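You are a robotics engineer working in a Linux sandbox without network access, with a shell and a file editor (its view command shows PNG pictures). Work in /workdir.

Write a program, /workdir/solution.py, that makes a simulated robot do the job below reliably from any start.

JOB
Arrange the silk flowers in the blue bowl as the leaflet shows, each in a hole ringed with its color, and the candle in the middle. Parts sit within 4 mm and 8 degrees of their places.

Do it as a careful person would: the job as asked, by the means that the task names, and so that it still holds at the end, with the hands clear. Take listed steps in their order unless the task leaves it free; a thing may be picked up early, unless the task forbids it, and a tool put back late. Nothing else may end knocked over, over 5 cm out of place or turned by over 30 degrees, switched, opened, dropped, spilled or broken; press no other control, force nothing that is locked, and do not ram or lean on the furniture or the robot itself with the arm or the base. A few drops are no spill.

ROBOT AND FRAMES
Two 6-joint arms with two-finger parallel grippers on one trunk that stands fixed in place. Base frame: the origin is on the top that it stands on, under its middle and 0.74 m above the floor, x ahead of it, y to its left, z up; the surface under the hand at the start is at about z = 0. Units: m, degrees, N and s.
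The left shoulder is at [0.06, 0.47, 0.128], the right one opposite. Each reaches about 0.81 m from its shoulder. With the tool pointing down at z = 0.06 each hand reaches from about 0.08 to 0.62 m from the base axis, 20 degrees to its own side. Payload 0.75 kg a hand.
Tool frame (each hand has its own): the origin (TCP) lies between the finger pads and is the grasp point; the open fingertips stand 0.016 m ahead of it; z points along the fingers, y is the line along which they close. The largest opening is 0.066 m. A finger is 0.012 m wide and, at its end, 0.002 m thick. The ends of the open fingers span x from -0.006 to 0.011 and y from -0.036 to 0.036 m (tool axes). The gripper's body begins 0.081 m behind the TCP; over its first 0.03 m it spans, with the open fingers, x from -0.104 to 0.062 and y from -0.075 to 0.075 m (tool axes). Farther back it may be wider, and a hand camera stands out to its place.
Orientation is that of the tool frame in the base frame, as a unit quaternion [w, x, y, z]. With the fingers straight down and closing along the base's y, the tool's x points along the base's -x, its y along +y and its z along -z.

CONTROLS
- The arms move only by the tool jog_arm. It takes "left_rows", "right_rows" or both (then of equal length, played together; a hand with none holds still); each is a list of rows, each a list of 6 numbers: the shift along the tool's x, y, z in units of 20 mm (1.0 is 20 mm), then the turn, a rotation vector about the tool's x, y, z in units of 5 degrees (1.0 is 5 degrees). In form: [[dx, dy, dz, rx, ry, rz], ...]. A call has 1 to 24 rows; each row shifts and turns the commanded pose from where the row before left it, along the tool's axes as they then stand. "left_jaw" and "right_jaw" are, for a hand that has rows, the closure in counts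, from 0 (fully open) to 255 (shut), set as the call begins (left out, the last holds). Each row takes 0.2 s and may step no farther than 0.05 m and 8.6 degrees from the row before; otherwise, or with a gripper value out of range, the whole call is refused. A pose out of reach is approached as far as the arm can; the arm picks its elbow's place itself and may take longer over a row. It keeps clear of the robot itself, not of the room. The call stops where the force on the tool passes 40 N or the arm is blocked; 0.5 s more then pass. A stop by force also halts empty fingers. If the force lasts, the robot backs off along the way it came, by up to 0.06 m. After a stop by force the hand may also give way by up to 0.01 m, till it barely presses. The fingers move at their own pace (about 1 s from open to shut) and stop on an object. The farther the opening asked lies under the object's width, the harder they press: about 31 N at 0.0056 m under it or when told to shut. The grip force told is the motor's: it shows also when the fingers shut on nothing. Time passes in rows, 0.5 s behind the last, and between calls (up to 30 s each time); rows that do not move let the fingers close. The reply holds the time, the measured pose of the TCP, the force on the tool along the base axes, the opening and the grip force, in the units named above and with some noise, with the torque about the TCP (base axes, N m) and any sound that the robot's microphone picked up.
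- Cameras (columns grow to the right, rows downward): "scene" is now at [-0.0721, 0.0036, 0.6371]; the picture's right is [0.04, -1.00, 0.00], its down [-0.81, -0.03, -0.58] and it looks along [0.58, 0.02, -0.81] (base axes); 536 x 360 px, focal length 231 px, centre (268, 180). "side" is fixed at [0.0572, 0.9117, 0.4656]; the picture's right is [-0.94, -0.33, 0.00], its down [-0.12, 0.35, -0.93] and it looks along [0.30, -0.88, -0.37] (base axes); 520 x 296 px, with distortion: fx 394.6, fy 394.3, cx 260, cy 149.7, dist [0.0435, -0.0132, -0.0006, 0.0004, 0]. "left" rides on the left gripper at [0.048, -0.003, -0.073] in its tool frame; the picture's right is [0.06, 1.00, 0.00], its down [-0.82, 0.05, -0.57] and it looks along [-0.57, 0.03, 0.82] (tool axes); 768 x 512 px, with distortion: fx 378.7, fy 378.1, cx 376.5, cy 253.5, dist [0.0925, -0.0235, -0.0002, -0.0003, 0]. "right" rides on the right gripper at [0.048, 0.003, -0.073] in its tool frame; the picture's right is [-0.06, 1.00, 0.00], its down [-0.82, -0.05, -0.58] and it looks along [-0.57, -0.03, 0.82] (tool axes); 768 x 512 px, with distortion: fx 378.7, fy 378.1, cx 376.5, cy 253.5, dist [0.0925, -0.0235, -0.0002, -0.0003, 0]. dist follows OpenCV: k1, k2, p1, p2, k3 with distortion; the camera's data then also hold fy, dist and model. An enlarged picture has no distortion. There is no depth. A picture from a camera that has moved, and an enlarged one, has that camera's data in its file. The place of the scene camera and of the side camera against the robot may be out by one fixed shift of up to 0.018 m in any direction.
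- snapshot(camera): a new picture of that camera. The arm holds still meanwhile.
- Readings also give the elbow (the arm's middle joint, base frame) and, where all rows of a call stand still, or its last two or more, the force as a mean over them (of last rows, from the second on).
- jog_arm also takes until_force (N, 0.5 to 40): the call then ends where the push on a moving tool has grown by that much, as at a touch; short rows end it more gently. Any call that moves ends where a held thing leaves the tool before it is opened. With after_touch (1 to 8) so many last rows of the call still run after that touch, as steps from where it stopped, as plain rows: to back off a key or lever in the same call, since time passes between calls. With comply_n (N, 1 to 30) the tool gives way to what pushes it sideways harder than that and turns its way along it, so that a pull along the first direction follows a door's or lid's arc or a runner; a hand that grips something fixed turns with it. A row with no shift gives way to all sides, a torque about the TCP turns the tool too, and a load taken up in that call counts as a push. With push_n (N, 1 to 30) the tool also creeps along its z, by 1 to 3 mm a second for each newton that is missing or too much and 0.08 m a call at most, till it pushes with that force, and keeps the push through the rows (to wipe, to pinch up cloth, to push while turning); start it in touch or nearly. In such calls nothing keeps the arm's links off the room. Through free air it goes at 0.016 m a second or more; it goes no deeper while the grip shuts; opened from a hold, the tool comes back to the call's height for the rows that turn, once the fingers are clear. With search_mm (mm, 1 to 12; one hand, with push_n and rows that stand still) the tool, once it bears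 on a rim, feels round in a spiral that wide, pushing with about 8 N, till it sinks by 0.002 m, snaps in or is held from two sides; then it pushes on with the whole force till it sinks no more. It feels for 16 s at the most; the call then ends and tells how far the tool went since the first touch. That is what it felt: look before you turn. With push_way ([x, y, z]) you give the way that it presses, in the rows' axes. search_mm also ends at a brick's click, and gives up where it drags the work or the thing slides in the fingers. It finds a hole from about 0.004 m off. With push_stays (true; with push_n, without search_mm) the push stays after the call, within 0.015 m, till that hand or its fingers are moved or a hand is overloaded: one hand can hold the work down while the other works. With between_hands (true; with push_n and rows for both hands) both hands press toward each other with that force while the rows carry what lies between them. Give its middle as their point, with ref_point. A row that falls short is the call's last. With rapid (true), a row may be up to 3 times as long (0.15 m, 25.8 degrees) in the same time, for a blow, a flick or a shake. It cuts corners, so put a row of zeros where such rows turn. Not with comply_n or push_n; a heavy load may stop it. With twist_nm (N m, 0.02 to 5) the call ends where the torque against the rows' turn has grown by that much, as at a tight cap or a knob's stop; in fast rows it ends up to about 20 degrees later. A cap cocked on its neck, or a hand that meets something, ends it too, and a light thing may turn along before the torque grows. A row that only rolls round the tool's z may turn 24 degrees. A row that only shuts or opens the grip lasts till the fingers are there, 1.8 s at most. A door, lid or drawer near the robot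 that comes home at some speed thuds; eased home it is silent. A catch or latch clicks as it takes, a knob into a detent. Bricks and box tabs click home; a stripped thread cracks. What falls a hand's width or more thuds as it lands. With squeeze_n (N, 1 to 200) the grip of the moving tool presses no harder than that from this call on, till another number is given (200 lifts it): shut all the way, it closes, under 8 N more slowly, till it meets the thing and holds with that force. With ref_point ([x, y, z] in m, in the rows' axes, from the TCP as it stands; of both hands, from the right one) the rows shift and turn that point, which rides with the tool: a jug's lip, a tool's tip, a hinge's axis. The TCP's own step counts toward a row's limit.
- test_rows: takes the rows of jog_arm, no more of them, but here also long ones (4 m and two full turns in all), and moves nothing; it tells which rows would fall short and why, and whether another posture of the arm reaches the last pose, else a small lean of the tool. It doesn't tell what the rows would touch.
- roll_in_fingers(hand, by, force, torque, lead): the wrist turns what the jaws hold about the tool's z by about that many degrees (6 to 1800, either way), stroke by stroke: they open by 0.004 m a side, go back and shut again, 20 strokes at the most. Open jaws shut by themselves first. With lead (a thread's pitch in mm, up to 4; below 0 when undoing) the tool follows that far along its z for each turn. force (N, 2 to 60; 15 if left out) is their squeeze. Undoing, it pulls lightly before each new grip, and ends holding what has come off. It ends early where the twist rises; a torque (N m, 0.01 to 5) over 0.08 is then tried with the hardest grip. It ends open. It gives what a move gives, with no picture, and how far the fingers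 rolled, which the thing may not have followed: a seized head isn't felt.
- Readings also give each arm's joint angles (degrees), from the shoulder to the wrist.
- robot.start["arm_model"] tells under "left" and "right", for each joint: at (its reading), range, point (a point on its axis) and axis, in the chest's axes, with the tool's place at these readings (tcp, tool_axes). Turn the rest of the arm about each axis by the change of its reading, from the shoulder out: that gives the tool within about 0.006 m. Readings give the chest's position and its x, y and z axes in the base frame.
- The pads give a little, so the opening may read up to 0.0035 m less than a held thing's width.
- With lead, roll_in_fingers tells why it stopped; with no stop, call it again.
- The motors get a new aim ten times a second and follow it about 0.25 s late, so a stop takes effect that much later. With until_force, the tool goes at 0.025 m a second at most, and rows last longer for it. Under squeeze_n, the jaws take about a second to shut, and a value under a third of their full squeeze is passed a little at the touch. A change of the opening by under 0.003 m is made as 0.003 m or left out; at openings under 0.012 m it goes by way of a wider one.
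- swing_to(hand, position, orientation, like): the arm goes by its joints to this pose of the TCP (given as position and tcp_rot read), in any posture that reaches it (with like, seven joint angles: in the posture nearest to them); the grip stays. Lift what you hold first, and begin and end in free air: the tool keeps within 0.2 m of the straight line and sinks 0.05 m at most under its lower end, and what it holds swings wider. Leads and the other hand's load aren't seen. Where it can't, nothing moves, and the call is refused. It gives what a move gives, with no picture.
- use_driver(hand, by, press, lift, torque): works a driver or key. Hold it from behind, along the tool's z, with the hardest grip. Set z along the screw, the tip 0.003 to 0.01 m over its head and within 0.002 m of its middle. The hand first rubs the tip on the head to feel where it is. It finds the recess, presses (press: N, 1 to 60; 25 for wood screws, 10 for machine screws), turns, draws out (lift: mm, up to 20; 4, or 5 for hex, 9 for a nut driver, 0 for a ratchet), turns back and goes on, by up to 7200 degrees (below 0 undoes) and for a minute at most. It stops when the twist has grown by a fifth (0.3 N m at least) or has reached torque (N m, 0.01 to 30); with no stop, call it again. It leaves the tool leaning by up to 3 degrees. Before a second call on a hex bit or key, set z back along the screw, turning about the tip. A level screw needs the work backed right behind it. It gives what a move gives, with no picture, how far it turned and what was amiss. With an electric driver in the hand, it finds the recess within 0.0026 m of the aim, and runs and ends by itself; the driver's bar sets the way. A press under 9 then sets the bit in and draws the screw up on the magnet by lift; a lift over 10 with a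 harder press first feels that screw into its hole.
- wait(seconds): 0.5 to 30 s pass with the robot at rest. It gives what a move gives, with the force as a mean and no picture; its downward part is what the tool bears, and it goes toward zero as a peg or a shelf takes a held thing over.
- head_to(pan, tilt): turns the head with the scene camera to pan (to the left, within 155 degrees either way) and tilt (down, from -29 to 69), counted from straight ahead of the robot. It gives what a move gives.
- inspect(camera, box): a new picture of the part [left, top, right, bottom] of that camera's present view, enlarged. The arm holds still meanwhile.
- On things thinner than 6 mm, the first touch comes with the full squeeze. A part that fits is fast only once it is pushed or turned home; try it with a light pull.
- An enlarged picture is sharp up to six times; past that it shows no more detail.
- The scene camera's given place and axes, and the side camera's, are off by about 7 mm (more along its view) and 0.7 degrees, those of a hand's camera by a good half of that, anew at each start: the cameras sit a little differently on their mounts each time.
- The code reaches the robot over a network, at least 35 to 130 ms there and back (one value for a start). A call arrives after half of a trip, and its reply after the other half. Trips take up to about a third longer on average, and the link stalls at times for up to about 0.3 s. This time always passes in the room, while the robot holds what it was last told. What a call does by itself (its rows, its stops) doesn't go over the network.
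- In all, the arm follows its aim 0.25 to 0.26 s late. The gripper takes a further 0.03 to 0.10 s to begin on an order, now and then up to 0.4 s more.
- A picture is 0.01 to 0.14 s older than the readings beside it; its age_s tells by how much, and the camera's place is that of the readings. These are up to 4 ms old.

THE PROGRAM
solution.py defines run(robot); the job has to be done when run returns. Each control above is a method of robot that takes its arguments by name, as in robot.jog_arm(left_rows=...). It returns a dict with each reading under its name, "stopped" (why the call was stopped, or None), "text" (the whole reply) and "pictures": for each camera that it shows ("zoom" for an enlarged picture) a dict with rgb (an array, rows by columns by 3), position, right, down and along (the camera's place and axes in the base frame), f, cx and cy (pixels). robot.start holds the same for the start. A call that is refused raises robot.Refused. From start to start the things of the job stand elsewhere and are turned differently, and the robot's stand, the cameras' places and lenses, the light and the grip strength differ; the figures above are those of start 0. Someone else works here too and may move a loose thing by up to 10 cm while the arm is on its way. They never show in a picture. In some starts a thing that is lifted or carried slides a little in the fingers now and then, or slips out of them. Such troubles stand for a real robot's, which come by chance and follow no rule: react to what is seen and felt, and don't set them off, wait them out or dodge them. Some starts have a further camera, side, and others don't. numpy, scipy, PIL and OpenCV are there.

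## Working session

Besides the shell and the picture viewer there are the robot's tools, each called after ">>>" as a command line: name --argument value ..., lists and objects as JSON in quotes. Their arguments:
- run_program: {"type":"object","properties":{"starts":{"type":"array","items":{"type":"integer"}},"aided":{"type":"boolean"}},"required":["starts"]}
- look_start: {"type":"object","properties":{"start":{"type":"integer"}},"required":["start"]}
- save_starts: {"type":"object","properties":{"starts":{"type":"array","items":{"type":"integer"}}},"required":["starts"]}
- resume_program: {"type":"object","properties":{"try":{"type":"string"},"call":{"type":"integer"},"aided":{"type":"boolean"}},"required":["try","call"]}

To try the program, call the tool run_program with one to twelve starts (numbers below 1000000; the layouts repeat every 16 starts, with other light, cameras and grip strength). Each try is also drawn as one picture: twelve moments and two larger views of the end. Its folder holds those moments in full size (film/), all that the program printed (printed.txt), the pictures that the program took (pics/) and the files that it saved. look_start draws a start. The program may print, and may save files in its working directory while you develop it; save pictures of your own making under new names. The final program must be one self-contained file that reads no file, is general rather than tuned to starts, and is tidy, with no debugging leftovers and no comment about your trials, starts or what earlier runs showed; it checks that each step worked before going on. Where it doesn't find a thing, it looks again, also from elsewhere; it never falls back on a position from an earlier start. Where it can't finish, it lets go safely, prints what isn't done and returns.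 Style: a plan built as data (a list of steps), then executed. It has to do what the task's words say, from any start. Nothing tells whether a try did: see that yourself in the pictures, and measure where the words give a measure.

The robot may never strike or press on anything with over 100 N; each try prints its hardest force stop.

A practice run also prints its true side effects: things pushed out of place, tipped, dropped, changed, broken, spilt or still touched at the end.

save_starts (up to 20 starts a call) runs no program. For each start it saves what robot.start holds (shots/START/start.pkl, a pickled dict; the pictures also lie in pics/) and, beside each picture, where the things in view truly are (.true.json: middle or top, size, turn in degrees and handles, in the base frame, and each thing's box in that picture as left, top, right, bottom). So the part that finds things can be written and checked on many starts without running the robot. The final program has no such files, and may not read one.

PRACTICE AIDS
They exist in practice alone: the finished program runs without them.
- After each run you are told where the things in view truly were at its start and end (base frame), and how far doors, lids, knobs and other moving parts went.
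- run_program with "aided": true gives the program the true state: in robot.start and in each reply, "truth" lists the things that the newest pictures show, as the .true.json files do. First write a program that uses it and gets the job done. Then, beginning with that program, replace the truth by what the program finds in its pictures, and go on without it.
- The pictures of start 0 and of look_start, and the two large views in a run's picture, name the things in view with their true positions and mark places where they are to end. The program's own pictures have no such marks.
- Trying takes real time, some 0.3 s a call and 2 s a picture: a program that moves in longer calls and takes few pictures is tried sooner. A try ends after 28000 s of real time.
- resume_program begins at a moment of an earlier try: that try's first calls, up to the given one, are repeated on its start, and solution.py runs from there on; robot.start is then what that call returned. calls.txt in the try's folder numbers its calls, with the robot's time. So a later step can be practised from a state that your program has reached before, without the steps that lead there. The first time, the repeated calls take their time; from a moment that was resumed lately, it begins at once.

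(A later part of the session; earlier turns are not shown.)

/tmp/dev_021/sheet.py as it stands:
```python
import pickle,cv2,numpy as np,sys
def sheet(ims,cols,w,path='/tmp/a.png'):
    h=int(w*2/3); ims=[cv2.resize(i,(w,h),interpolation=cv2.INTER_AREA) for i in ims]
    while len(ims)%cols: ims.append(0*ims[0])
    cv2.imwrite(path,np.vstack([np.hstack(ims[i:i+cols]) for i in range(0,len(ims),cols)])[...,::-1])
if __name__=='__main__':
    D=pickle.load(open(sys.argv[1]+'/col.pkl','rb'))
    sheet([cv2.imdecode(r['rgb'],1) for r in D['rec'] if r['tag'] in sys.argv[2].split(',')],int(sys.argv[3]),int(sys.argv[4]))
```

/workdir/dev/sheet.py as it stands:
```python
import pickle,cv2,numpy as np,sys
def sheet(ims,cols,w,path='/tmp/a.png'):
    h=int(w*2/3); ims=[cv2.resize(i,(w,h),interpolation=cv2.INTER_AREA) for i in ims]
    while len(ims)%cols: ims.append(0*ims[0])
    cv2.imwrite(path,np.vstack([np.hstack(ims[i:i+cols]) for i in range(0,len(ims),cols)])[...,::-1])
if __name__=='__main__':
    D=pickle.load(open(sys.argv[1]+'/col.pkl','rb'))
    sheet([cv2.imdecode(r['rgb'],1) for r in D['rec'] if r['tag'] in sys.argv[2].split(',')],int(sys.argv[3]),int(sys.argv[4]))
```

```bash
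cd /workdir/dev; cat s3_find.py; cat s9_dev.py load.py
```

```text
# ---------------------------------------------------------------- finding things in the pictures

def contrast(view, colour, inside, outside, either=False):
    """Evidence for edges of a coloured thing, and the most that it could be in this view.

    Each edge has some points that should show the colour and some that should not (or either of which should not).
    """
    values, seen = view.colour(colour, np.stack(np.broadcast_arrays(*inside, *outside)))
    clear = 1 - (np.min if either else np.max)(values[len(inside):], 0)
    return np.sum(seen.all(0) * (values[:len(inside)].mean(0) - 0.35) * clear, -1), 0.65 * seen.all(0).sum(-1)


def climb(score, spread, rounds=12, count=140):
    """The small change, of about that spread, with the best score (cross-entropy search)."""
    best, scatter = np.zeros(len(spread)), np.diag(spread)
    for _ in range(rounds):
        trials = best + RNG.normal(size=(count, len(spread))) @ scatter.T
        trials[0] = best
        elite = trials[np.argsort(score(trials))[-count // 8:]]
        scatter = np.linalg.cholesky(0.7 * (elite - best).T @ (elite - best) / len(elite) + 0.2 * scatter @ scatter.T)
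        best = elite.mean(0)
    return best


@dataclass
class Outline:
    """Edge of a thing that stands on the table: points on it, and the ways out of the thing from there."""
    colour: str
    edge: np.ndarray
    outward: np.ndarray
    solid_below: bool = True

    def evidence(self, views, frames, margin):
        inside, outside = (apply(frames, self.edge + self.outward * m) for m in (-margin, margin))
        outside = [outside, outside * (1, 1, 0)] if self.solid_below else [outside]
        return np.sum([contrast(view, self.colour, [inside], outside, either=True) for view in views], 0)

    def refine(self, views, frame):
        """The frame that fits best near the given one, and how well it fits (0 to 1)."""
        def frames(x):
            return frame @ pose(rot_z(x[..., 2]), x * (1, 1, 0))

        def score(x):
            return sum(self.evidence(views, frames(x), m)[0] for m in (0.003, 0.007)) - 0.1 * norm(x / spread) ** 2

        spread = np.array([0.006, 0.006, 0.05])
        frame = frames(climb(score, spread, 8))
        found, most = self.evidence(views, frame, 0.007)
        return frame, found / max(most, 0.4 * len(self.edge))

    def search(self, view, turns, taken=()):
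        """The best fit on the whole table, away from the solids that are taken."""
        x, y = grid(*[np.arange(low, high, 0.008) for low, high in zip(TABLE_LOW, TABLE_HIGH)])
        places = np.stack([x, y, 0 * x], -1)
        middles = places + UP * self.edge[:, 2].min()
        places = places[(view.colour(self.colour, middles + 0.005 * UP)[0] > 0.3) & (gaps(middles, taken) > 0.025)]
        if not len(places):
            return pose(), 0.0
        frames = pose(rot_z(np.radians(turns))[:, None], places).reshape(-1, 4, 4)
        scores = np.concatenate([self.evidence([view], part, 0.011)[0] for part in np.array_split(frames, len(turns))])
        return self.refine([view], frames[scores.argmax()])


def round_outline(colour, radius, height, solid_below):
    outward = direction(np.arange(24) * np.pi / 12)
    return Outline(colour, outward * radius + UP * height, outward, solid_below)


def holder_outline(length):
    sides = [((x * length, y * HOLDER_WIDTH / 2), (0, y)) for x in np.linspace(-0.45, 0.45, round(length / 0.02)) for y in (-1, 1)]
    ends = [((x * length / 2, y), (x, 0)) for y in np.linspace(-0.018, 0.018, 5) for x in (-1, 1)]
    return Outline("pine", *[np.c_[part, np.full(len(part), z)] for part, z in zip(zip(*sides + ends), (HOLDER_HEIGHT, 0))])


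def leaflet_outline():
    lower = [((0, y * LEAFLET_WIDTH, 0), (0, 0, -1)) for y in np.linspace(-0.47, 0.47, 20)]
    sides = [((0, y * LEAFLET_WIDTH / 2, z), (0, y, 0)) for z in np.linspace(0.01, 0.08, 5) for y in (-1, 1)]
    return Outline("white", *[np.array(part) @ rot_y(LEAFLET_LEAN).T for part in zip(*lower + sides)], False)


BOWL_OUTLINE = round_outline("blue", 0.063, BOWL_HEIGHT, False)
COLLAR_OUTLINE = round_outline("green", 0.078, BOWL_HEIGHT, False)
FROG_OUTLINE = round_outline("green", FROG_RADIUS, FROG_HEIGHT, True)
HOLDER_OUTLINES = {length: holder_outline(length) for length in HOLDER_LENGTHS}
LEAFLET_OUTLINE = leaflet_outline()
RECESS_RADIUS = 0.0563    # where the dark wall of the bowl's recess meets its light chamfer


def refine_holder(views, holder):
    """The holder as it fits the views best, and how well it fits."""
    frame, fit = HOLDER_OUTLINES[2 * holder.half[0]].refine(views, holder.frame @ shift(z=-HOLDER_HEIGHT / 2))
    return Box(frame @ shift(z=HOLDER_HEIGHT / 2), 2 * holder.half), fit


def find_holders(view, taken, known):
    """The holders that show clearly, and those of the known ones that still show in part."""
    holders = []
    while True:
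        fits = [(*outline.search(view, np.arange(0, 180, 7.5), taken + holders), length) for length, outline in HOLDER_OUTLINES.items()]
        frame, fit, length = max(fits, key=lambda f: f[1] * f[2] ** 0.3)
        if fit < 0.65:
            break
        holders.append(Box(frame @ shift(z=HOLDER_HEIGHT / 2), (length, HOLDER_WIDTH, HOLDER_HEIGHT)))
    return holders + [old for old in known if gaps(old.middle, holders) > 0.02 and refine_holder([view], old)[1] > 0.3]


def fit_recess(views, bowl):
    """Middle of the edge of the bowl's recess, and how clearly the edge shows (0 to 1)."""
    outward, middle = direction(np.arange(60) * np.pi / 30), np.r_[bowl, BOWL_HEIGHT]

    def score(x, margin):
        points = (middle + x)[..., None, None, :] + outward[:, None] * (RECESS_RADIUS + np.array([[-margin], [margin]]))
        lights = np.array([view.sample(view.tones[2], points)[0] for view in views])
        return np.clip((lights[..., 1] - lights[..., 0]) / 0.3, -0.5, 1).mean((0, -1))

    rough = np.stack(grid(*[np.arange(-0.014, 0.015, 0.002)] * 2, (-0.006, -0.003, 0, 0.003, 0.006)), -1)
    middle = middle + rough[score(rough, 0.0017).argmax()]
    middle = middle + climb(lambda x: score(x, 0.0007) + score(x, 0.0014), (0.001, 0.001, 0.002))
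    return middle, score(np.zeros(3), 0.0014)


def stick_evidence(views, kind, tips, axes):
    """Evidence for parts of that kind at those places: [stem, lower end, head] by [found, most]."""
    stations = np.linspace(0.005, kind.bare, 20)[:, None]
    radius = np.interp(stations, (0, kind.length), (kind.stem_radius, min(kind.stem_radius, kind.head_radius)))
    margin = np.tile([[0.0014], [0.003]], (10, 1))
    ring_x, ring_y = direction(np.arange(16) * np.pi / 8).T[:2, :, None]
    tips, axes, total = tips[..., None, :], axes[..., None, :], 0
    for view in views:
        sight = unit(tips + axes * kind.head / 2 - view.eye)
        across = unit(np.cross(axes, sight))
        along = np.cross(sight, across)
        sine = np.sum(axes * along, -1, keepdims=True)
        cosine = np.sqrt(np.maximum(1 - sine ** 2, 0))
        stem = [[tips + axes * stations + across * side * (radius + m) for side in (-1, 1)] for m in (-margin, margin)]
        end = tips + across * np.linspace(-0.4, 0.4, 6)[:, None] * kind.stem_radius - along * 0.8 * kind.stem_radius * cosine
        if kind is CANDLE:
            head = [[tips + axes * (kind.length + m) + across * ring_x[:6] * 0.001] for m in (-0.008, 0.004)]
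        else:
            rim = across * ring_x * kind.head_radius + along * ring_y * np.hypot(kind.head_half * sine, kind.head_radius * cosine)
            head = [[tips + axes * kind.head + rim * scale] for scale in (0.7, 1.3)]
        total = total + np.array([contrast(view, kind.stem_colour, *stem),
                                  contrast(view, kind.stem_colour, [end + along * margin[:6]], [end - along * margin[:6]]),
                                  contrast(view, kind.head_colour, *head)])
    return total


def resting_score(kind, tips, axes):
    """Favours a part that lies on the table over one that is propped up, and bars one that goes through it."""
    low_end, high_end = tips[..., 2] - kind.stem_radius, tips[..., 2] + axes[..., 2] * kind.head - kind.head_radius
    sunk = np.maximum(-0.006 - np.minimum(low_end, high_end), 0)
    return sum(2.5 / (1 + (end / 0.006) ** 2) for end in (low_end, high_end)) - 2000 * sunk


def grounded(stick):
    """The part with the ends that seem to hover just over the table brought most of the way down."""
    kind, ends = stick.kind, np.array([stick.tip, stick.head])
    over = ends[:, 2] - kind.stem_radius - (0, kind.head * np.sin(np.radians(kind.lying_slope)) - 0.001)
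    if over[1] > 0.013:
        return stick
    ends[:, 2] -= 0.75 * over * (over > 0) * (over < 0.013)
    axis = unit(ends[1] - ends[0])
    return replace(stick, tip=ends[1] - axis * kind.head, axis=axis)


def refine_stick(views, stick, prior=resting_score, spread=0.004):
    """The part as it fits the views best, near where it is thought to be."""
    kind, frame = stick.kind, stick.frame()

    def place(x):
        tips = stick.tip + x[..., :3] @ frame[:3, :3].T
        return tips, unit(stick.head + x[..., [3, 4, 2]] @ frame[:3, :3].T - tips)

    def score(x):
        return stick_evidence(views, kind, *place(x))[:, 0].sum(0) + prior(kind, *place(x))

    best = climb(score, np.full(5, spread))
    found, most = stick_evidence(views, kind, *place(best)).T
    return Stick(kind, *place(best), score(best), found / np.maximum(most, (8, 2, 4)))


def head_shows(view, stick):
    """Whether the part's head shows where it should; None if this view can't tell."""
    kind = stick.kind
    points = stick.at(np.linspace(0.07, 0.17, 8)) if kind is CANDLE else corners(stick.head, 0.35 * kind.head_radius)
    values, seen = view.colour(kind.head_colour, points + unit(view.eye - points) * 0.032)
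    log('    shows', view.camera.name, kind.name, values.mean().round(2), seen.mean(), angle_between(view.eye - stick.head, stick.axis).round())  #DEV
    if seen.mean() < 0.7:
        return None
    if values[seen].mean() > (0.4 if kind is CANDLE else 0.3):
        return True
    into_dark_cup = kind is TULIP and angle_between(view.eye - stick.head, stick.axis) < 40
    return None if into_dark_cup else False


def views_of(views, points, share=0.3):
    return [view for view in views if view.colour("green", np.asarray(points))[1].mean() >= share]


def head_spots(views, kind, solids, low, high):
    """Points at which the views agree on a spot of the head's colour, the clearest first."""
    levels = np.r_[kind.head_radius, np.arange(0.034, 0.06 if kind is CANDLE else 0.17, 0.012)]
    points = np.stack(np.meshgrid(*[np.arange(a, b, 0.007) for a, b in zip(low, high)], levels, indexing="ij"), -1)
    votes = 0.1 * (levels == levels[0]) - 2 * points[..., 2]
    for view in views:
        values, seen = view.colour(kind.head_colour, points, 0.4 * kind.head_radius)
        votes += seen * (values - 0.15)
    peaks = (votes == maximum_filter(votes, 5)) & (votes > 0.2)
    spots = points[peaks][np.argsort(-votes[peaks])]
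    return spots[gaps(spots, solids) > 0.003]


def sticks_through(views, kind, spot):
    """The likeliest one or two places of a part whose head (of the candle: any piece) is at the spot."""
    bearing, rise, at = grid(np.radians(np.arange(0, 360, 4)), np.radians(np.r_[kind.lying_slope, np.arange(-86, 91, 8)]),
                             np.linspace(0.01, 0.18, 12) if kind is CANDLE else [kind.head])
    axes = direction(bearing, rise)
    tips = spot - axes * at[:, None]
    keep = (tips[:, 2] > -0.008) & (tips[:, 2] + axes[:, 2] * kind.head > -0.004)
    tips, axes = tips[keep], axes[keep]
    points = tips[:, None] + axes[:, None] * np.linspace(0.004, kind.length if kind is CANDLE else kind.head - 0.03, 10)[:, None]
    scores = 0.3 * resting_score(kind, tips, axes).clip(0)
    for view in views:
        values, seen = view.colour(kind.stem_colour, points, 0.003)
        scores += np.sum(seen * (np.minimum(values, 0.4) - 0.12), -1)
    first = scores.argmax()
    second = np.where(angle_between(axes, axes[first]) > 25, scores, -np.inf).argmax()
    return [Stick(kind, tips[n], axes[n]) for n in (first, second) if n == first or scores[n] > 0.6 * scores[first]]


def standing_guess(views, kind, holders):
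    """The likeliest place of a part that stands in one of the holders."""
    tips = np.vstack([apply(h.frame, np.stack(grid(np.arange(-h.half[0], h.half[0], 0.003), (-0.006, 0, 0.006), (0,)), -1))
                      for h in holders]) * (1, 1, 0) + 0.007 * UP
    return Stick(kind, tips[stick_evidence(views, kind, tips, UP + 0 * tips)[:, 0].sum(0).argmax()], UP)


def standing_score(kind, tips, axes):
    """Favours a part that stands upright in a holder."""
    return 5 - 0.05 * angle_between(axes, UP) ** 2 - ((tips[..., 2] - 0.007) / 0.003) ** 2


def supported(stick, solids):
    """Whether the part touches something, and has something not far under its heavy end."""
    balls = stick.balls()
    free = np.minimum(balls[:, 2], gaps(balls[:, :3], solids)) - balls[:, 3]
    return free.min() < 0.012 and free[-5:].min() < 0.025


def distinct(sticks):
    """The parts, the surest first, without those that only repeat a surer one."""
    kept = []
    for stick in sorted(sticks, key=lambda s: -s.score):
        if all(norm(stick.head - other.head) > 0.025 and norm(stick.tip - other.tip) > 0.008 for other in kept):
            kept.append(stick)
    return kept


def find_sticks(views, kind, table, count, hints, low=TABLE_LOW, high=TABLE_HIGH):
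    """Up to so many loose parts of that kind between the corners low and high, the surest first."""
    solids, found = table.built_solids() + ROBOT_SOLIDS, []

    def consider(guess, standing=False):
        near = views_of(views, guess.at(np.linspace(0, kind.length, 10)), 0.1)
        if not near:
            return
        stick = refine_stick(near, guess, standing_score if standing else resting_score)
        stem, _, head = stick.fit
        if kind is CANDLE:
            shows = head > 0.2 and stem > (0.2 if standing else 0.6)
        else:
            shows = (head > 0.2 and stem > 0.28) or (standing and head > 0.7)
        if shows and (standing or supported(stick, solids)) and all(norm(stick.head - other.head) > 0.02 for other in table.placed()):
            found.append(stick)

    if not count:
        return []
    if table.holders:
        consider(standing_guess(views, kind, table.holders), standing=True)
    for hint in hints:
        if hint.kind is kind:
            consider(hint, standing=angle_between(hint.axis, UP) < 15)
    if not (found and kind is CANDLE):
        guessed = len(found)
        for rank, spot in enumerate(head_spots(views, kind, solids, low, high)[:20]):
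            if rank >= count + 5 and len(distinct(found)) >= count:
                break
            if all(norm(spot - other.head) > 0.02 for other in found[guessed:]):
                for guess in sticks_through(views, kind, spot):
                    consider(guess)
    return distinct(found)[:count]


import pickle, time, builtins
np.set_printoptions(precision=4, suppress=True, linewidth=200)
LOG = open('dev.txt', 'w')
STATE = dict(calls=0, truth=[], t=0, pics=0, zooms=0)
def log(*a): builtins.print(f"[{STATE['calls']}|{STATE['calls'] + STATE['zooms']}|{STATE['t']:.0f}s]", *a, file=LOG, flush=True)
def watch(job):
    robot = job.robot
    class Spy:
        def __getattr__(self, name):
            f = getattr(robot, name)
            if name in ('start', 'Refused'): return f
            def g(**k):
                STATE['calls'] += 1
                STATE['zooms'] += name == 'inspect'
                r = f(**k)
                STATE['t'] = r.get('time_s', STATE['t'])
                if r.get('pictures'): STATE['pics'] += 1
                if r.get('truth') and r.get('pictures'): STATE['truth'] = r['truth']
                if r.get('stopped'): log('STOPPED', r['stopped'])
                for line in r['text'].split('\n'):
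                    if 'out of reach' in line: log('SHORT', line[:200])
                    if 'sound' in line or 'heard' in line: log('SOUND', line[:150])
                return r
            return g
    spy = Spy()
    for x in [job, job.head, *job.arms, *job.cameras.values()]: x.robot = spy
def true_of(stick):
    c = stick.at(stick.kind.length / 2)
    ts = [t for t in STATE['truth'] if stick.kind.name.split()[-1] in t['name']]
    if not ts: return None
    t = min(ts, key=lambda t: norm(t['centre'] - c))
    return t, (c - t['centre']) * 1000, np.degrees(np.arccos(stick.axis[2])) - t['tilt']
def log_sticks(job, tag, sticks):
    for s in sticks:
        t = true_of(s)
        log('  ', tag, s.kind.name.split()[-1][:5], 'mid', s.at(s.kind.length / 2).round(3), 'axis', s.axis.round(2), 'fit', s.fit.round(2), 'score', round(s.score), *(('ERR', t[1].round(1), 'dtilt', round(t[2], 1)) if t and tag != 'survey' else ()))
def log_hover(job, arm, held, hole):
    pass
def log_seated(job, arm, hole):
    log('   seated', hole.kind.name, hole.bearing, 'frog', job.table.frog[:3, 3])
def log_trouble(t):
    import traceback
    log('SETBACK', repr(t), '' if isinstance(t, Setback) else traceback.format_exc())

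def plain(x):
    if isinstance(x, Kind): return ('#kind', KINDS.index(x))
    if isinstance(x, Hole): return ('#hole', HOLES.index(x))
    if isinstance(x, View): return ('#view', x.camera.name, x.call, x.frame, x.given, x.camera.table_tone, plain(x.blockers))
    if isinstance(x, (Cylinder, Box, Stick, Table)): return ('#obj', type(x).__name__, {k: plain(v) for k, v in x.__dict__.items()})
    if isinstance(x, (list, set)): return [plain(v) for v in x]
    return x
def dump(job, tag, views, extra=None):
    with open('dumps.pkl', 'ab') as f: pickle.dump(dict(tag=tag, call=STATE['calls'], views=plain(views), table=plain(job.table), extra=plain(extra), truth=STATE['truth'], arms=[(a.offset, a.q) for a in job.arms]), f)
def log_holders(before, after):
    for a, b in zip(before, after):
        if a is not b:
            ts = [t for t in STATE['truth'] if 'holder' in t['name']]
            log('   holder', b.middle[:2].round(3), 'moved', ((inverse(a.frame) @ b.frame)[:2, 3] * 1000).round(1), np.degrees((inverse(a.frame) @ b.frame)[1, 0]).round(1), *(['ERR', (min((b.middle - t['centre'] for t in ts), key=norm)[:2] * 1000).round(1)] if ts else []))
import os,pickle,time,json,sys; sys.path.insert(0,'/workdir/dev'); os.chdir('/workdir/dev')
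PARTS=['s1_base.py','s2_sight.py','s3_find.py','s4_cell.py','s5_plan.py','s6_job.py']
exec(compile(''.join(open(p).read() for p in PARTS),'parts','exec'))
np.set_printoptions(precision=1,suppress=True,linewidth=190)
VERBOSE=False
def log(*a):
    if VERBOSE: print(*a)
def log_sticks(*a): pass
from sheet import sheet
class R: pass
def robot_of(s):
    r=R(); r.start=pickle.load(open(f'../shots/{s}/start.pkl','rb')); return r
def table_of(D):
    tb=Table()
    for t in D['truth']:
        p=np.array(t['centre']); n=t['name']
        if 'bowl' in n: tb.bowl=p[:2]
        elif 'frog' in n: tb.frog=pose(rot_z(np.radians(t['yaw'])),[*p[:2],0.03])
        elif 'holder' in n: tb.holders.append(Box(pose(rot_z(np.radians(t['yaw'])),p),t['size']))
        elif 'leaflet' in n: tb.leaflet=pose(rot_z(np.radians(t['yaw']+90)),[*p[:2],0])@shift(-0.0965)
    return tb
def load(s,calibrated=True):
    D=pickle.load(open(f'../data/col{s}.pkl','rb')); r=robot_of(s)
    arms=[Arm(r,n) for n in ('left','right')]; cams={a.name:Camera(r,a.name,a) for a in arms}; cams['scene']=Camera(r,'scene')
    if calibrated:
        for a,o in zip(arms,D['offset']): a.offset=o
        for n,c in cams.items(): c.error=D['error'][n]
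    V=[]
    for x in D['rec']:
        g=x['given']; v=View(cams[x['cam']],dict(rgb=cv2.imdecode(x['rgb'],1),right=g[:3,0],down=g[:3,1],along=g[:3,2],position=g[:3,3],f=x['focal'][0],fy=x['focal'][1],cx=x['centre'][0]+.5,cy=x['centre'][1]+.5,dist=x['bend']),[]); v.tag=x['tag']
        v.blockers=list(ROBOT_SOLIDS)
        for a,q,o in zip(arms,x['q'],x['opening']): v.blockers+=finger_solids(a.forward(q+a.offset),o) if a.name==x['cam'] else a.solids(q+a.offset,o)
        V.append(v)
    return D,V,table_of(D),cams

STATE=dict(calls=0)
def dump(*a): pass
def log_holders(*a): pass
def dumps_of(run,tag=None,call=None):
    from pics import by_call
    m=by_call(run); f=open(f'../runs/{run}/dumps.pkl','rb')
    def real(x):
        if isinstance(x,list): return [real(v) for v in x]
        if isinstance(x,tuple) and x and isinstance(x[0],str):
            if x[0]=='#kind': return KINDS[x[1]]
            if x[0]=='#hole': return HOLES[x[1]]
            if x[0]=='#obj':
                o=object.__new__(globals()[x[1]]); o.__dict__.update({k:real(v) for k,v in x[2].items()}); return o
            _,name,c,frame,given,tone,bl=x
            p=m[c]; j=json.load(open(p[:-4]+'.json')); j['rgb']=cv2.imread(p)[...,::-1].copy()
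            cam=R(); cam.name=name; cam.table_tone=tone; cam.locate=lambda g:frame
            v=View(cam,j,real(bl)); v.call=c; return v
        return x
    while True:
        try: d=pickle.load(f)
        except EOFError: return
        if (tag is None or d['tag']==tag) and (call is None or d['call']==call): yield {k:real(v) if k in('views','table','extra') else v for k,v in d.items()}
```

```bash
cd /workdir/dev; cat s2_sight.py; cat show.sh pics.py fails.py ed.py
```

```text
# ---------------------------------------------------------------- cameras and their calibration

def given_frame(picture):
    return pose(np.array([picture["right"], picture["down"], picture["along"]]).T, picture["position"])


def tones(rgb):
    """Red over green, green over blue and brightness, all as logarithms."""
    red, green, blue = np.moveaxis(np.log(cv2.GaussianBlur(rgb.astype(np.float32), (0, 0), 0.7) + 6), -1, 0)
    return np.stack([red - green, green - blue, (red + green + blue) / 3], -1)


def table_tone(rgb):
    tone = tones(rgb)
    return np.median(tone[np.all((tone > (0.22, 0.2, 3.7)) & (tone < (0.65, 0.6, 5.2)), -1)], 0)


def ramp(values, none, full):
    return np.clip((values - none) / (full - none), 0, 1)


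# Each colour is the least of its conditions on the tones, which are counted from those of the table's wood.
COLOURS = {
    "green": lambda a, b, light: (ramp(a, -0.22, -0.48), ramp(b - a, 0.2, 0.5)),
    "red": lambda a, b, light: (ramp(a - b, 0.45, 0.8),),
    "yellow": lambda a, b, light: (ramp(b, 0.28, 0.42), ramp(a, -0.42, -0.3), ramp(light, -0.9, -0.5)),
    "white": lambda a, b, light: (ramp(abs(a + b + 0.68), 0.38, 0.18), ramp(abs(b - a), 0.2, 0.1), ramp(light, -0.9, -0.5)),
    "ivory": lambda a, b, light: (ramp(abs(a + 0.3), 0.18, 0.1), ramp(b, 0.15, 0.05), ramp(b, -0.33, -0.27), ramp(light, 0, 0.3)),
    "pine": lambda a, b, light: (ramp(b - a + light / 4, 0.07, 0.14), ramp(a, -0.28, -0.22), ramp(abs(b - 0.04), 0.2, 0.14)),
    "blue": lambda a, b, light: (ramp(a + b, -0.85, -1.05),),
}


class Camera:
    def __init__(self, robot, name, arm=None):
        self.robot, self.name, self.arm = robot, name, arm
        self.error = np.zeros(6)    # true mount against the given one
        picture = robot.start["pictures"][name]
        self.mount = inverse(arm.read_pose) @ given_frame(picture) if arm else None
        self.half_field = 0.44 * np.array(picture["rgb"].shape[1::-1]) / picture["f"]
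        self.table_tone = table_tone(picture["rgb"])

    def locate(self, given, offset=None, error=None):
        """True frames of the camera for the frames that the robot gave."""
        if self.arm:
            q = self.arm.backward(given @ inverse(self.mount))
            given = self.arm.forward(q + (self.arm.offset if offset is None else offset)) @ self.mount
        return given @ nudge(self.error if error is None else error)

    def snapshot(self, blockers):
        return View(self, self.robot.snapshot(camera=self.name)["pictures"][self.name], blockers)

    def enlarge(self, whole, points, blockers):
        """Enlarged picture of that part of the whole view in which the points lie."""
        pixels = whole.project(points)[0]
        half = whole.size / 2 * np.clip((np.ptp(pixels, axis=0) / whole.size).max(), 1 / 6, 1)
        middle = np.clip((pixels.max(0) + pixels.min(0)) / 2, half, whole.size - half)
        box = np.r_[middle - half, middle + half].round(1).tolist()
        return View(self, self.robot.inspect(camera=self.name, box=box)["pictures"]["zoom"], blockers)


class View:
    """A picture, the place that it was taken from and the solids that block parts of it."""

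    def __init__(self, camera, picture, blockers):
        self.camera, self.rgb, self.given, self.blockers = camera, picture["rgb"], given_frame(picture), blockers
        self.size = np.array(self.rgb.shape[1::-1])
        self.focal = np.array([picture["f"], picture.get("fy", picture["f"])])
        self.centre = np.array([picture["cx"], picture["cy"]]) - 0.5
        self.bend = picture.get("dist", (0.0, 0.0))[:2]
        self.frame = camera.locate(self.given)
        self.maps = {}
        self.call = STATE['calls']  #DEV

    @property
    def eye(self):
        return self.frame[:3, 3]

    def seen_from(self, frame):
        """The same view with the camera's place counted in that frame."""
        view = copy(self)
        view.free_depth, view.frame = self.free_depth, inverse(frame) @ self.frame
        return view

    def stretch(self, flat):
        square = flat[..., :1] ** 2 + flat[..., 1:] ** 2
        return 1 + square * (self.bend[0] + square * self.bend[1])

    def project(self, points):
        """Pixels and depths of the points."""
        local = (points - self.eye) @ self.frame[:3, :3]
        flat = np.clip(local[..., :2] / np.maximum(local[..., 2:], 1e-4), -1.5, 1.5)
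        return flat * self.stretch(flat) * self.focal + self.centre, local[..., 2]

    def sample(self, image, points):
        """Values of the image at the points, zero outside it, and the depths of the points."""
        pixels, depths = self.project(points)
        rows = np.resize(pixels.astype(np.float32), (depths.size // 1024 + 1, 1024, 2))
        values = cv2.remap(image, rows, None, cv2.INTER_LINEAR).reshape((-1,) + image.shape[2:])
        return values[:depths.size].reshape(depths.shape + image.shape[2:]), depths

    @cached_property
    def tones(self):
        return np.moveaxis(tones(self.rgb) - self.camera.table_tone, -1, 0)

    @cached_property
    def free_depth(self):
        """How deep the camera sees at each pixel."""
        columns, rows = np.meshgrid(*[np.arange(1.5, n, 4) for n in self.size])
        bent = (np.stack([columns, rows], -1) - self.centre) / self.focal
        flat = bent / self.stretch(bent / self.stretch(bent))
        rays = unit(np.dstack([flat, np.ones(rows.shape)]))
        depth = ranges(self.eye, rays @ self.frame[:3, :3].T, self.blockers) * rays[..., 2]
        return cv2.resize(depth.astype(np.float32), self.size, interpolation=cv2.INTER_NEAREST)

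    def colour(self, name, points, spot=0.0):
        """How much of the colour each point shows, and whether it is in sight.

        With a spot size, how much more of the colour there is round the point than further off.
        """
        if (name, spot) not in self.maps:
            image = np.min(COLOURS[name](*self.tones), 0)
            if spot:
                blur = spot * self.focal[0] * 0.85 / self.eye[2]
                image = cv2.GaussianBlur(image, (0, 0), blur) - cv2.blur(image, (int(9 * blur) | 1,) * 2)
            self.maps[name, spot] = np.dstack([image, self.free_depth])
        values, depths = self.sample(self.maps[name, spot], points)
        return values[..., 0], (depths > 0.02) & (depths < values[..., 1] + 0.004)


def plane(frame, half, step):
    """Square raster in the frame's x-y plane, rows along y."""
    line = np.arange(-round(half / step), round(half / step) + 1) * step
    x, y = np.meshgrid(line, line)
    return apply(frame, np.stack([x, y, 0 * x], -1))


RING_PLACES = np.array([hole.frame()[:3, 3] for hole in RINGED_HOLES])
RING_REDNESS = np.array([{MUM: -1, ROSE: 1, TULIP: 0}[hole.kind] for hole in RINGED_HOLES])


def ring_maps(view, frame, half, step):
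    """How much each place on the frame's plane looks like the middle of a ring, and how red that ring is."""
    rgb = view.sample(view.rgb.astype(np.float32), plane(frame, half + 0.011, step))[0] + 15
    redness = np.log(rgb[..., 0] / rgb[..., 1])
    radius = norm(plane(pose(), 0.011, step))
    ring = (np.clip((radius - RING_INNER) / step + 0.5, 0, 1) * np.clip((RING_OUTER - radius) / step + 0.5, 0, 1)).astype(np.float32)
    mask = ((radius > 0.004) & (radius < 0.0108)).astype(np.float32)
    match = np.nan_to_num(cv2.matchTemplate(redness, ring, cv2.TM_CCOEFF_NORMED, mask=mask), posinf=0, neginf=0)
    return np.where(np.abs(match) > 1, 0, match), cv2.matchTemplate(redness, ring / ring.sum(), cv2.TM_CCORR)


def match_rings(view, frog, reach, turn):
    """Score and places of the ring pattern that fits best within that reach and turn (degrees) of the frog."""
    step, spare = 0.001, 50
    match, redness = ring_maps(view, frog, reach + spare * step, step)
    match = cv2.dilate(match, np.ones((3, 3)))
    maps = {sign: match + 0.2 * sign * np.clip(redness, 0, 0.8) * (match > 0.4) for sign in (-1, 0, 1)}
    size, best = len(match) - 2 * spare, (-np.inf, None)
    for angle, scale in zip(*grid(np.radians(np.arange(-turn, turn + 1, 2)), (0.94, 0.97, 1.0, 1.03, 1.06))):
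        places = RING_PLACES @ rot_z(angle).T * scale
        cells = np.round(places[:, :2] / step).astype(int) + spare
        total = sum(maps[sign][y:y + size, x:x + size] for (x, y), sign in zip(cells, RING_REDNESS))
        row, column = np.unravel_index(total.argmax(), total.shape)
        if total[row, column] > best[0]:
            best = total[row, column], apply(frog, places + (np.array([column, row, size // 2]) - size // 2) * step)
    return best


@dataclass(eq=False)
class Sighting:
    """The rings that a view shows: their numbers and the rays to them in the camera's frame."""
    view: View
    rings: np.ndarray
    rays: np.ndarray

    def misses(self, camera_frame, frog):
        local = apply(inverse(camera_frame) @ frog, RING_PLACES[self.rings])
        return (local - self.rays * local[:, 2:])[:, :2].ravel()

    def miss(self, frog):
        return np.sqrt(np.mean(self.misses(self.view.frame, frog) ** 2))


def sight_rings(view, frog, reach, turn):
    step, rings, rays = 0.00025, [], []
    for number, place in enumerate(match_rings(view, frog, reach, turn)[1]):
        frame = pose(frog[:3, :3], place)
        match = ring_maps(view, frame, 0.003, step)[0]
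        row, column = np.unravel_index(match.argmax(), match.shape)
        if match.max() > 0.6 and 0 < min(row, column) and max(row, column) < len(match) - 1:
            peak = [at + (a - c) / (2 * (a - 2 * b + c) - 1e-9) for at, (a, b, c) in
                    ((column, match[row, column - 1:column + 2]), (row, match[row - 1:row + 2, column]))]
            local = apply(inverse(view.frame) @ frame, [np.r_[np.array(peak) - len(match) // 2, 0] * step])[0]
            rings.append(number)
            rays.append(local / local[2])
    return Sighting(view, np.array(rings, int), np.reshape(rays, (-1, 3)))


RING_NOISE = 0.0003
FLAT_SPREAD = np.array([0.05, 0.05, 0.0005, 0.002, 0.002, 0.5])    # how well a frog that stands on something is known


def fit_frog(sightings, frog, spread=FLAT_SPREAD):
    """Frame of the frog that fits the sightings, and the number of rings that agree with it."""
    def misses(x):
        return np.concatenate([s.misses(s.view.frame, frog @ nudge(x * spread)) for s in sightings]) / RING_NOISE

    x = least_squares(lambda x: np.r_[misses(x), x], np.zeros(6), loss="soft_l1").x
    return frog @ nudge(x * spread), int(np.sum(norm(misses(x).reshape(-1, 2)) < 4))


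def levelled(frog, height):
    return pose(rot_z(np.arctan2(frog[1, 0], frog[0, 0])), [frog[0, 3], frog[1, 3], height])


@dataclass
class Stand:
    """The frog standing level at one place, and the sightings of it there."""
    height: float
    frog: np.ndarray
    sightings: list


def calibrate(cameras, stands):
    """Fits the joint offsets, the camera mounts and the frog's frames to all sightings."""
    hand_spread, head_spread = np.r_[np.full(6, 0.03), np.full(3, 0.003), np.full(3, 0.006)], np.full(12, 0.011)
    spread = np.concatenate([hand_spread if c.arm else head_spread for c in cameras] + [FLAT_SPREAD] * len(stands))
    seen = [[(n, s) for n, stand in enumerate(stands) for s in stand.sightings if s.view.camera is c] for c in cameras]
    guesses = [levelled(stand.frog, stand.height) for stand in stands]

    def split(x):
        errors, moves = np.split(x * spread, [12 * len(cameras)])
        return errors.reshape(-1, 2, 6), [guess @ nudge(move) for guess, move in zip(guesses, moves.reshape(-1, 6))]

    def misses(x):
        errors, frogs = split(x)
        out = [x * RING_NOISE]
        for camera, error, pairs in zip(cameras, errors, seen):
            frames = camera.locate(np.reshape([s.view.given for _, s in pairs], (-1, 4, 4)), *error)
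            out += [s.misses(frame, frogs[n]) for frame, (n, s) in zip(frames, pairs)]
        return np.concatenate(out) / RING_NOISE

    errors, frogs = split(least_squares(misses, np.zeros(len(spread))).x)
    for camera, (offset, error), pairs in zip(cameras, errors, seen):
        camera.error = error
        if camera.arm:
            camera.arm.offset = offset
        for _, sighting in pairs:
            sighting.view.frame = camera.locate(sighting.view.given)
    for stand, frog in zip(stands, frogs):
        stand.frog = frog
    miss, stand, worst = max(((s.miss(stand.frog), stand, s) for stand in stands for s in stand.sightings), key=lambda m: m[0])
    if miss > 4 * RING_NOISE:
        stand.sightings.remove(worst)
        calibrate(cameras, stands)
#!/bin/bash
# show.sh run from to
awk -v a=$2 -v b=$3 -F'[][|]' '$2>=a && $2<=b' /workdir/runs/$1/dev.txt | grep -v "${4:-path\|survey\|calibrated\|leaflet\|settle\| plan }" | sed 's/  */ /g' | cut -c1-150
import sys,glob,cv2,numpy as np
from sheet import sheet
def by_call(r):
    calls=[int(l.split()[0]) for l in open(f'/workdir/runs/{r}/calls.txt') if l.split()[-1] in('snapshot','inspect')]
    fs=sorted((f for f in glob.glob(f'/workdir/runs/{r}/pics/*.png') if not f.split('/')[-1].startswith('000')),key=lambda p:int(p.split('/')[-1].split('_')[0]))
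    if len(calls)!=len(fs): print('mismatch',len(calls),len(fs))
    return dict(zip(calls,fs))
if __name__=='__main__':
    # pics.py cols width run:call,call run:call   (the last picture up to that call)
    ims=[]
    for a in sys.argv[3:]:
        r,ns=a.split(':'); m=by_call(r)
        for n in ns.split(','):
            c=max(k for k in m if k<=int(n)); f=m[c]
            im=cv2.imread(f)[...,::-1].copy(); cv2.putText(im,f"{r[-7:]} c{c} {f.split('/')[-1][:-4]}",(5,25),0,0.7,(0,255,255),2); ims.append(im)
    sheet(ims,int(sys.argv[1]),int(sys.argv[2]))
import re,glob,sys
for f in sorted(glob.glob(f'../runs/{sys.argv[1]}_start*/dev.txt')):
    L=[re.sub(r' +',' ',l.rstrip()) for l in open(f)]
    for i,l in enumerate(L):
        if 'SETBACK' in l and re.search(sys.argv[2],l):
            j=max(k for k in range(i) if 'errand' in L[k] or 'STEP' in L[k])
            print('==',f.split('/')[2][-2:],l[:110])
            c=[x for x in L[max(0,j-6):j] if ' close ' in x or ' holder ' in x]
            for x in c[-3:]+[L[j]]+[x for x in L[j:i] if 'advance' in x or 'grip' in x or 'STOPPED' in x][-3:]: print('   ',re.sub(r'\|\d+\|\d+s','',x)[:135])
class F:
    def __init__(s,p): s.p='/workdir/dev/'+p; s.t=open(s.p).read()
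    def rep(s,a,b):
        assert s.t.count(a)==1,(s.t.count(a),a); s.t=s.t.replace(a,b); s.save(); return s
    def between(s,a,b,new):
        i=s.t.index(a); j=s.t.index(b,i) if b else len(s.t); s.t=s.t[:i]+new+s.t[j:]; s.save(); return s
    def save(s): open(s.p,'w').write(s.t)
```

```bash
cd /workdir/dev; cp -r /workdir/dev /tmp/dev_022; sed -n 268,285p s4_cell.py; ./show.sh 022_start65 215 260
```

```text
        """Looks at the part for which nothing has to move."""
        return lambda: [self.hand_view(arm)], lambda: [self.head_view(corners(stick.head, 0.05))]

    def showing_postures(self, arm, held, then):
        """Two postures in which the head's camera sees the held part's stem against the bare table, from two sides."""
        count, eye, frog = 6000, self.overview.eye, self.table.frog[:3, 3]
        tips = frog + direction(RNG.uniform(0, 2 * np.pi, count)) * RNG.uniform(0.06, 0.26, (count, 1))
        tips[:, 2] = RNG.uniform(0.09, 0.2, count)
        axes = direction(RNG.uniform(0, 2 * np.pi, count), np.radians(RNG.uniform(40, 90, count)))
        tools = frame_along(tips, axes, (1, 0, 0)) @ pose(rot_z(RNG.uniform(0, 2 * np.pi, count))) @ inverse(held.frame())
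        stems = apply(tools, held.at(np.linspace(-0.005, held.kind.bare, 5)))
        behind = eye + (stems - eye) * (eye[2] - np.array([0.01, 0.04, 0.07]))[:, None, None, None] / (eye - stems)[..., 2:]
        clutter = np.mean(gaps(behind, self.table.solids()).min(0) < 0.02, -1) + np.any(behind[0, ..., :2] > TABLE_HIGH, (1, 2))
        q = arm.backward(tools)
        keep = np.flatnonzero(joint_room(q) > 4)
        keep = keep[np.argsort(clutter[keep])[:400]]
        middles, radii = arm.balls(q[keep], hand_balls(arm.opening))
        in_the_way = (segment_distance(middles[:, None], eye, stems[keep][:, :4, None]) < radii + 0.008).any((1, 2))
[215|247|404s] approach [ 0.2 -0.5 0.3] [-0.03 0.03 0.07 0.31 -0.04 -0.03] lag [-0.26 -1.12 -0.07 0.35 0.28 -0.1 ] way [ 1.2 1.8 4.6 -2. -3.3 -3.6] 1.
[216|248|405s] advance -4 [-0.7 -0.4 0.2] [1.1 0.2 0.8] [-0.1 0.1 0. 0.2 -0.1 -0.1] -0.6
[217|249|406s] advance 0 [-0.1 -0.1 0.6] [ 0.5 -0.6 1.6] [ 0.1 0. -0. -0.2 -0.1 0.1] 0.2
[218|250|407s] advance 4 [ 0.6 -0.2 -0.5] [ 0.6 -0.7 1.7] [ 0.1 -0. -0.2 -0.2 0.2 0.4] 0.3
[219|251|408s] advance 8 [ 0.2 -0. 0.8] [1.2 0. 1.2] [ 0. -0. 0.2 0. -0.2 -0.1] -0.2
[220|252|410s] advance 12 [-0.2 0.2 -0.3] [ 0.7 -0.5 1.5] [-0.1 -0.1 0.1 0. -0. -0.1] 0.1
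[221|253|411s] advance 17 [-0. -0.1 -0.3] [ 1.2 -0.5 1.7] [-0. -0. 0. 0.1 -0. -0.1] 0.3
[222|254|412s] advance 22 [-0.2 0. -0.3] [0.9 0.2 0.6] [-0. -0.1 0. -0. -0.1 -0. ] -1.1
[223|255|413s] advance 26 [-0.4 0.3 -0.8] [1.3 1.3 2.9] [-0.1 0.1 -0.2 0.1 0.3 -0. ] 1.2
[224|256|415s] advance 29 [-0. -0.1 -3.6] [0.8 1.3 6.1] [-0.2 -0. -0.4 0.3 0.6 0.4] 4.4
[224|256|415s] pushed 25.4 True [0.8 1.3 6.1] 0.0353
[226|258|419s] seated white chrysanthemum 0 frog [0.2399 0.1605 0.0772]
[227|259|419s] shows left white chrysanthemum 0.36 0.875 66.0
[228|261|419s] shows scene white chrysanthemum 0.88 0.875 65.0
[228|261|419s] STEP set white chrysanthemum 3 0
[233|266|432s] holder [ 0.221 -0.103] moved [11.1 10.5] -3.2 ERR [-10.8 13.6]
[233|266|432s] close chrys mid [ 0.259 -0.285 0.016] axis [-0.98 0.02 0.2 ] fit [1. 1. 0.43] score 45 ERR [-3.4 -2. 0.2] dtilt 0.7
[233|266|432s] errand right lean 60 at 0.102 hole 240 [ 0.2169 -0.2843 0.0237]
[237|270|442s] shows right white chrysanthemum 0.91 1.0 77.0
[238|271|444s] approach [-0.1 -0.1 -4.3] [ 0.08 1.1 0.11 -0.41 -0.52 0.11] lag [-0.08 -1.1 -0.11 0.41 0.52 -0.11] way [-1.7 4.9 1.6 -2.2 -6.4 1.8] 1.0
[239|272|445s] approach [ 0. -0.6 -1.4] [-0.14 0.35 -0.03 0.15 0.01 0.08] lag [ 0.02 -1.35 -0.09 0.31 0.51 -0.16] way [-1.7 4.9 1.6 -2.2 -6.4 1.8] 0.8
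[240|273|446s] approach [-0.3 -0.1 0.3] [-0.09 0.05 -0.21 0.52 0.36 -0.28] lag [ 0.06 -1.38 0.02 0.04 0.32 -0.02] way [-1.7 4.9 1.6 -2.2 -6.4 1.8] 0.8
[241|274|448s] advance -16 [-0.1 0.3 -0.5] [-0.4 -0.1 1.2] [ 0.1 -0.3 0.2 -0.3 -0.1 0.5] 0.2
[242|275|449s] advance -6 [ 0.8 1.4 -2.6] [-10. -12.2 21. ] [ 0.1 -0.7 -0.1 -0.2 0.9 0.4] 20.0
[242|275|449s] SETBACK Setback('something keeps the fingers from the white chrysanthemum') 
[242|275|449s] STEP set white chrysanthemum 3 1
[250|284|463s] track 8 [ 0.477 -0.408 0.0006] -0.001
[255|290|470s] shows scene white chrysanthemum 0.9 0.875 65.0
[255|290|470s] shows left white chrysanthemum 1.0 0.875 54.0
[255|290|470s] shows left white chrysanthemum 0.62 0.75 18.0
[255|290|470s] review white chrysanthemum 0 [True, True, True] True
[255|290|470s] shows scene white chrysanthemum 0.8 1.0 39.0
[255|290|470s] shows left white chrysanthemum 0.83 1.0 27.0
[255|290|470s] shows left white chrysanthemum 0.61 0.875 62.0
[255|290|470s] review white chrysanthemum 120 [True, True, True] True
```

```bash
cd /workdir/dev; python pics.py 2 760 022_start65:225,228,233,242
```

```text
(no output)
```

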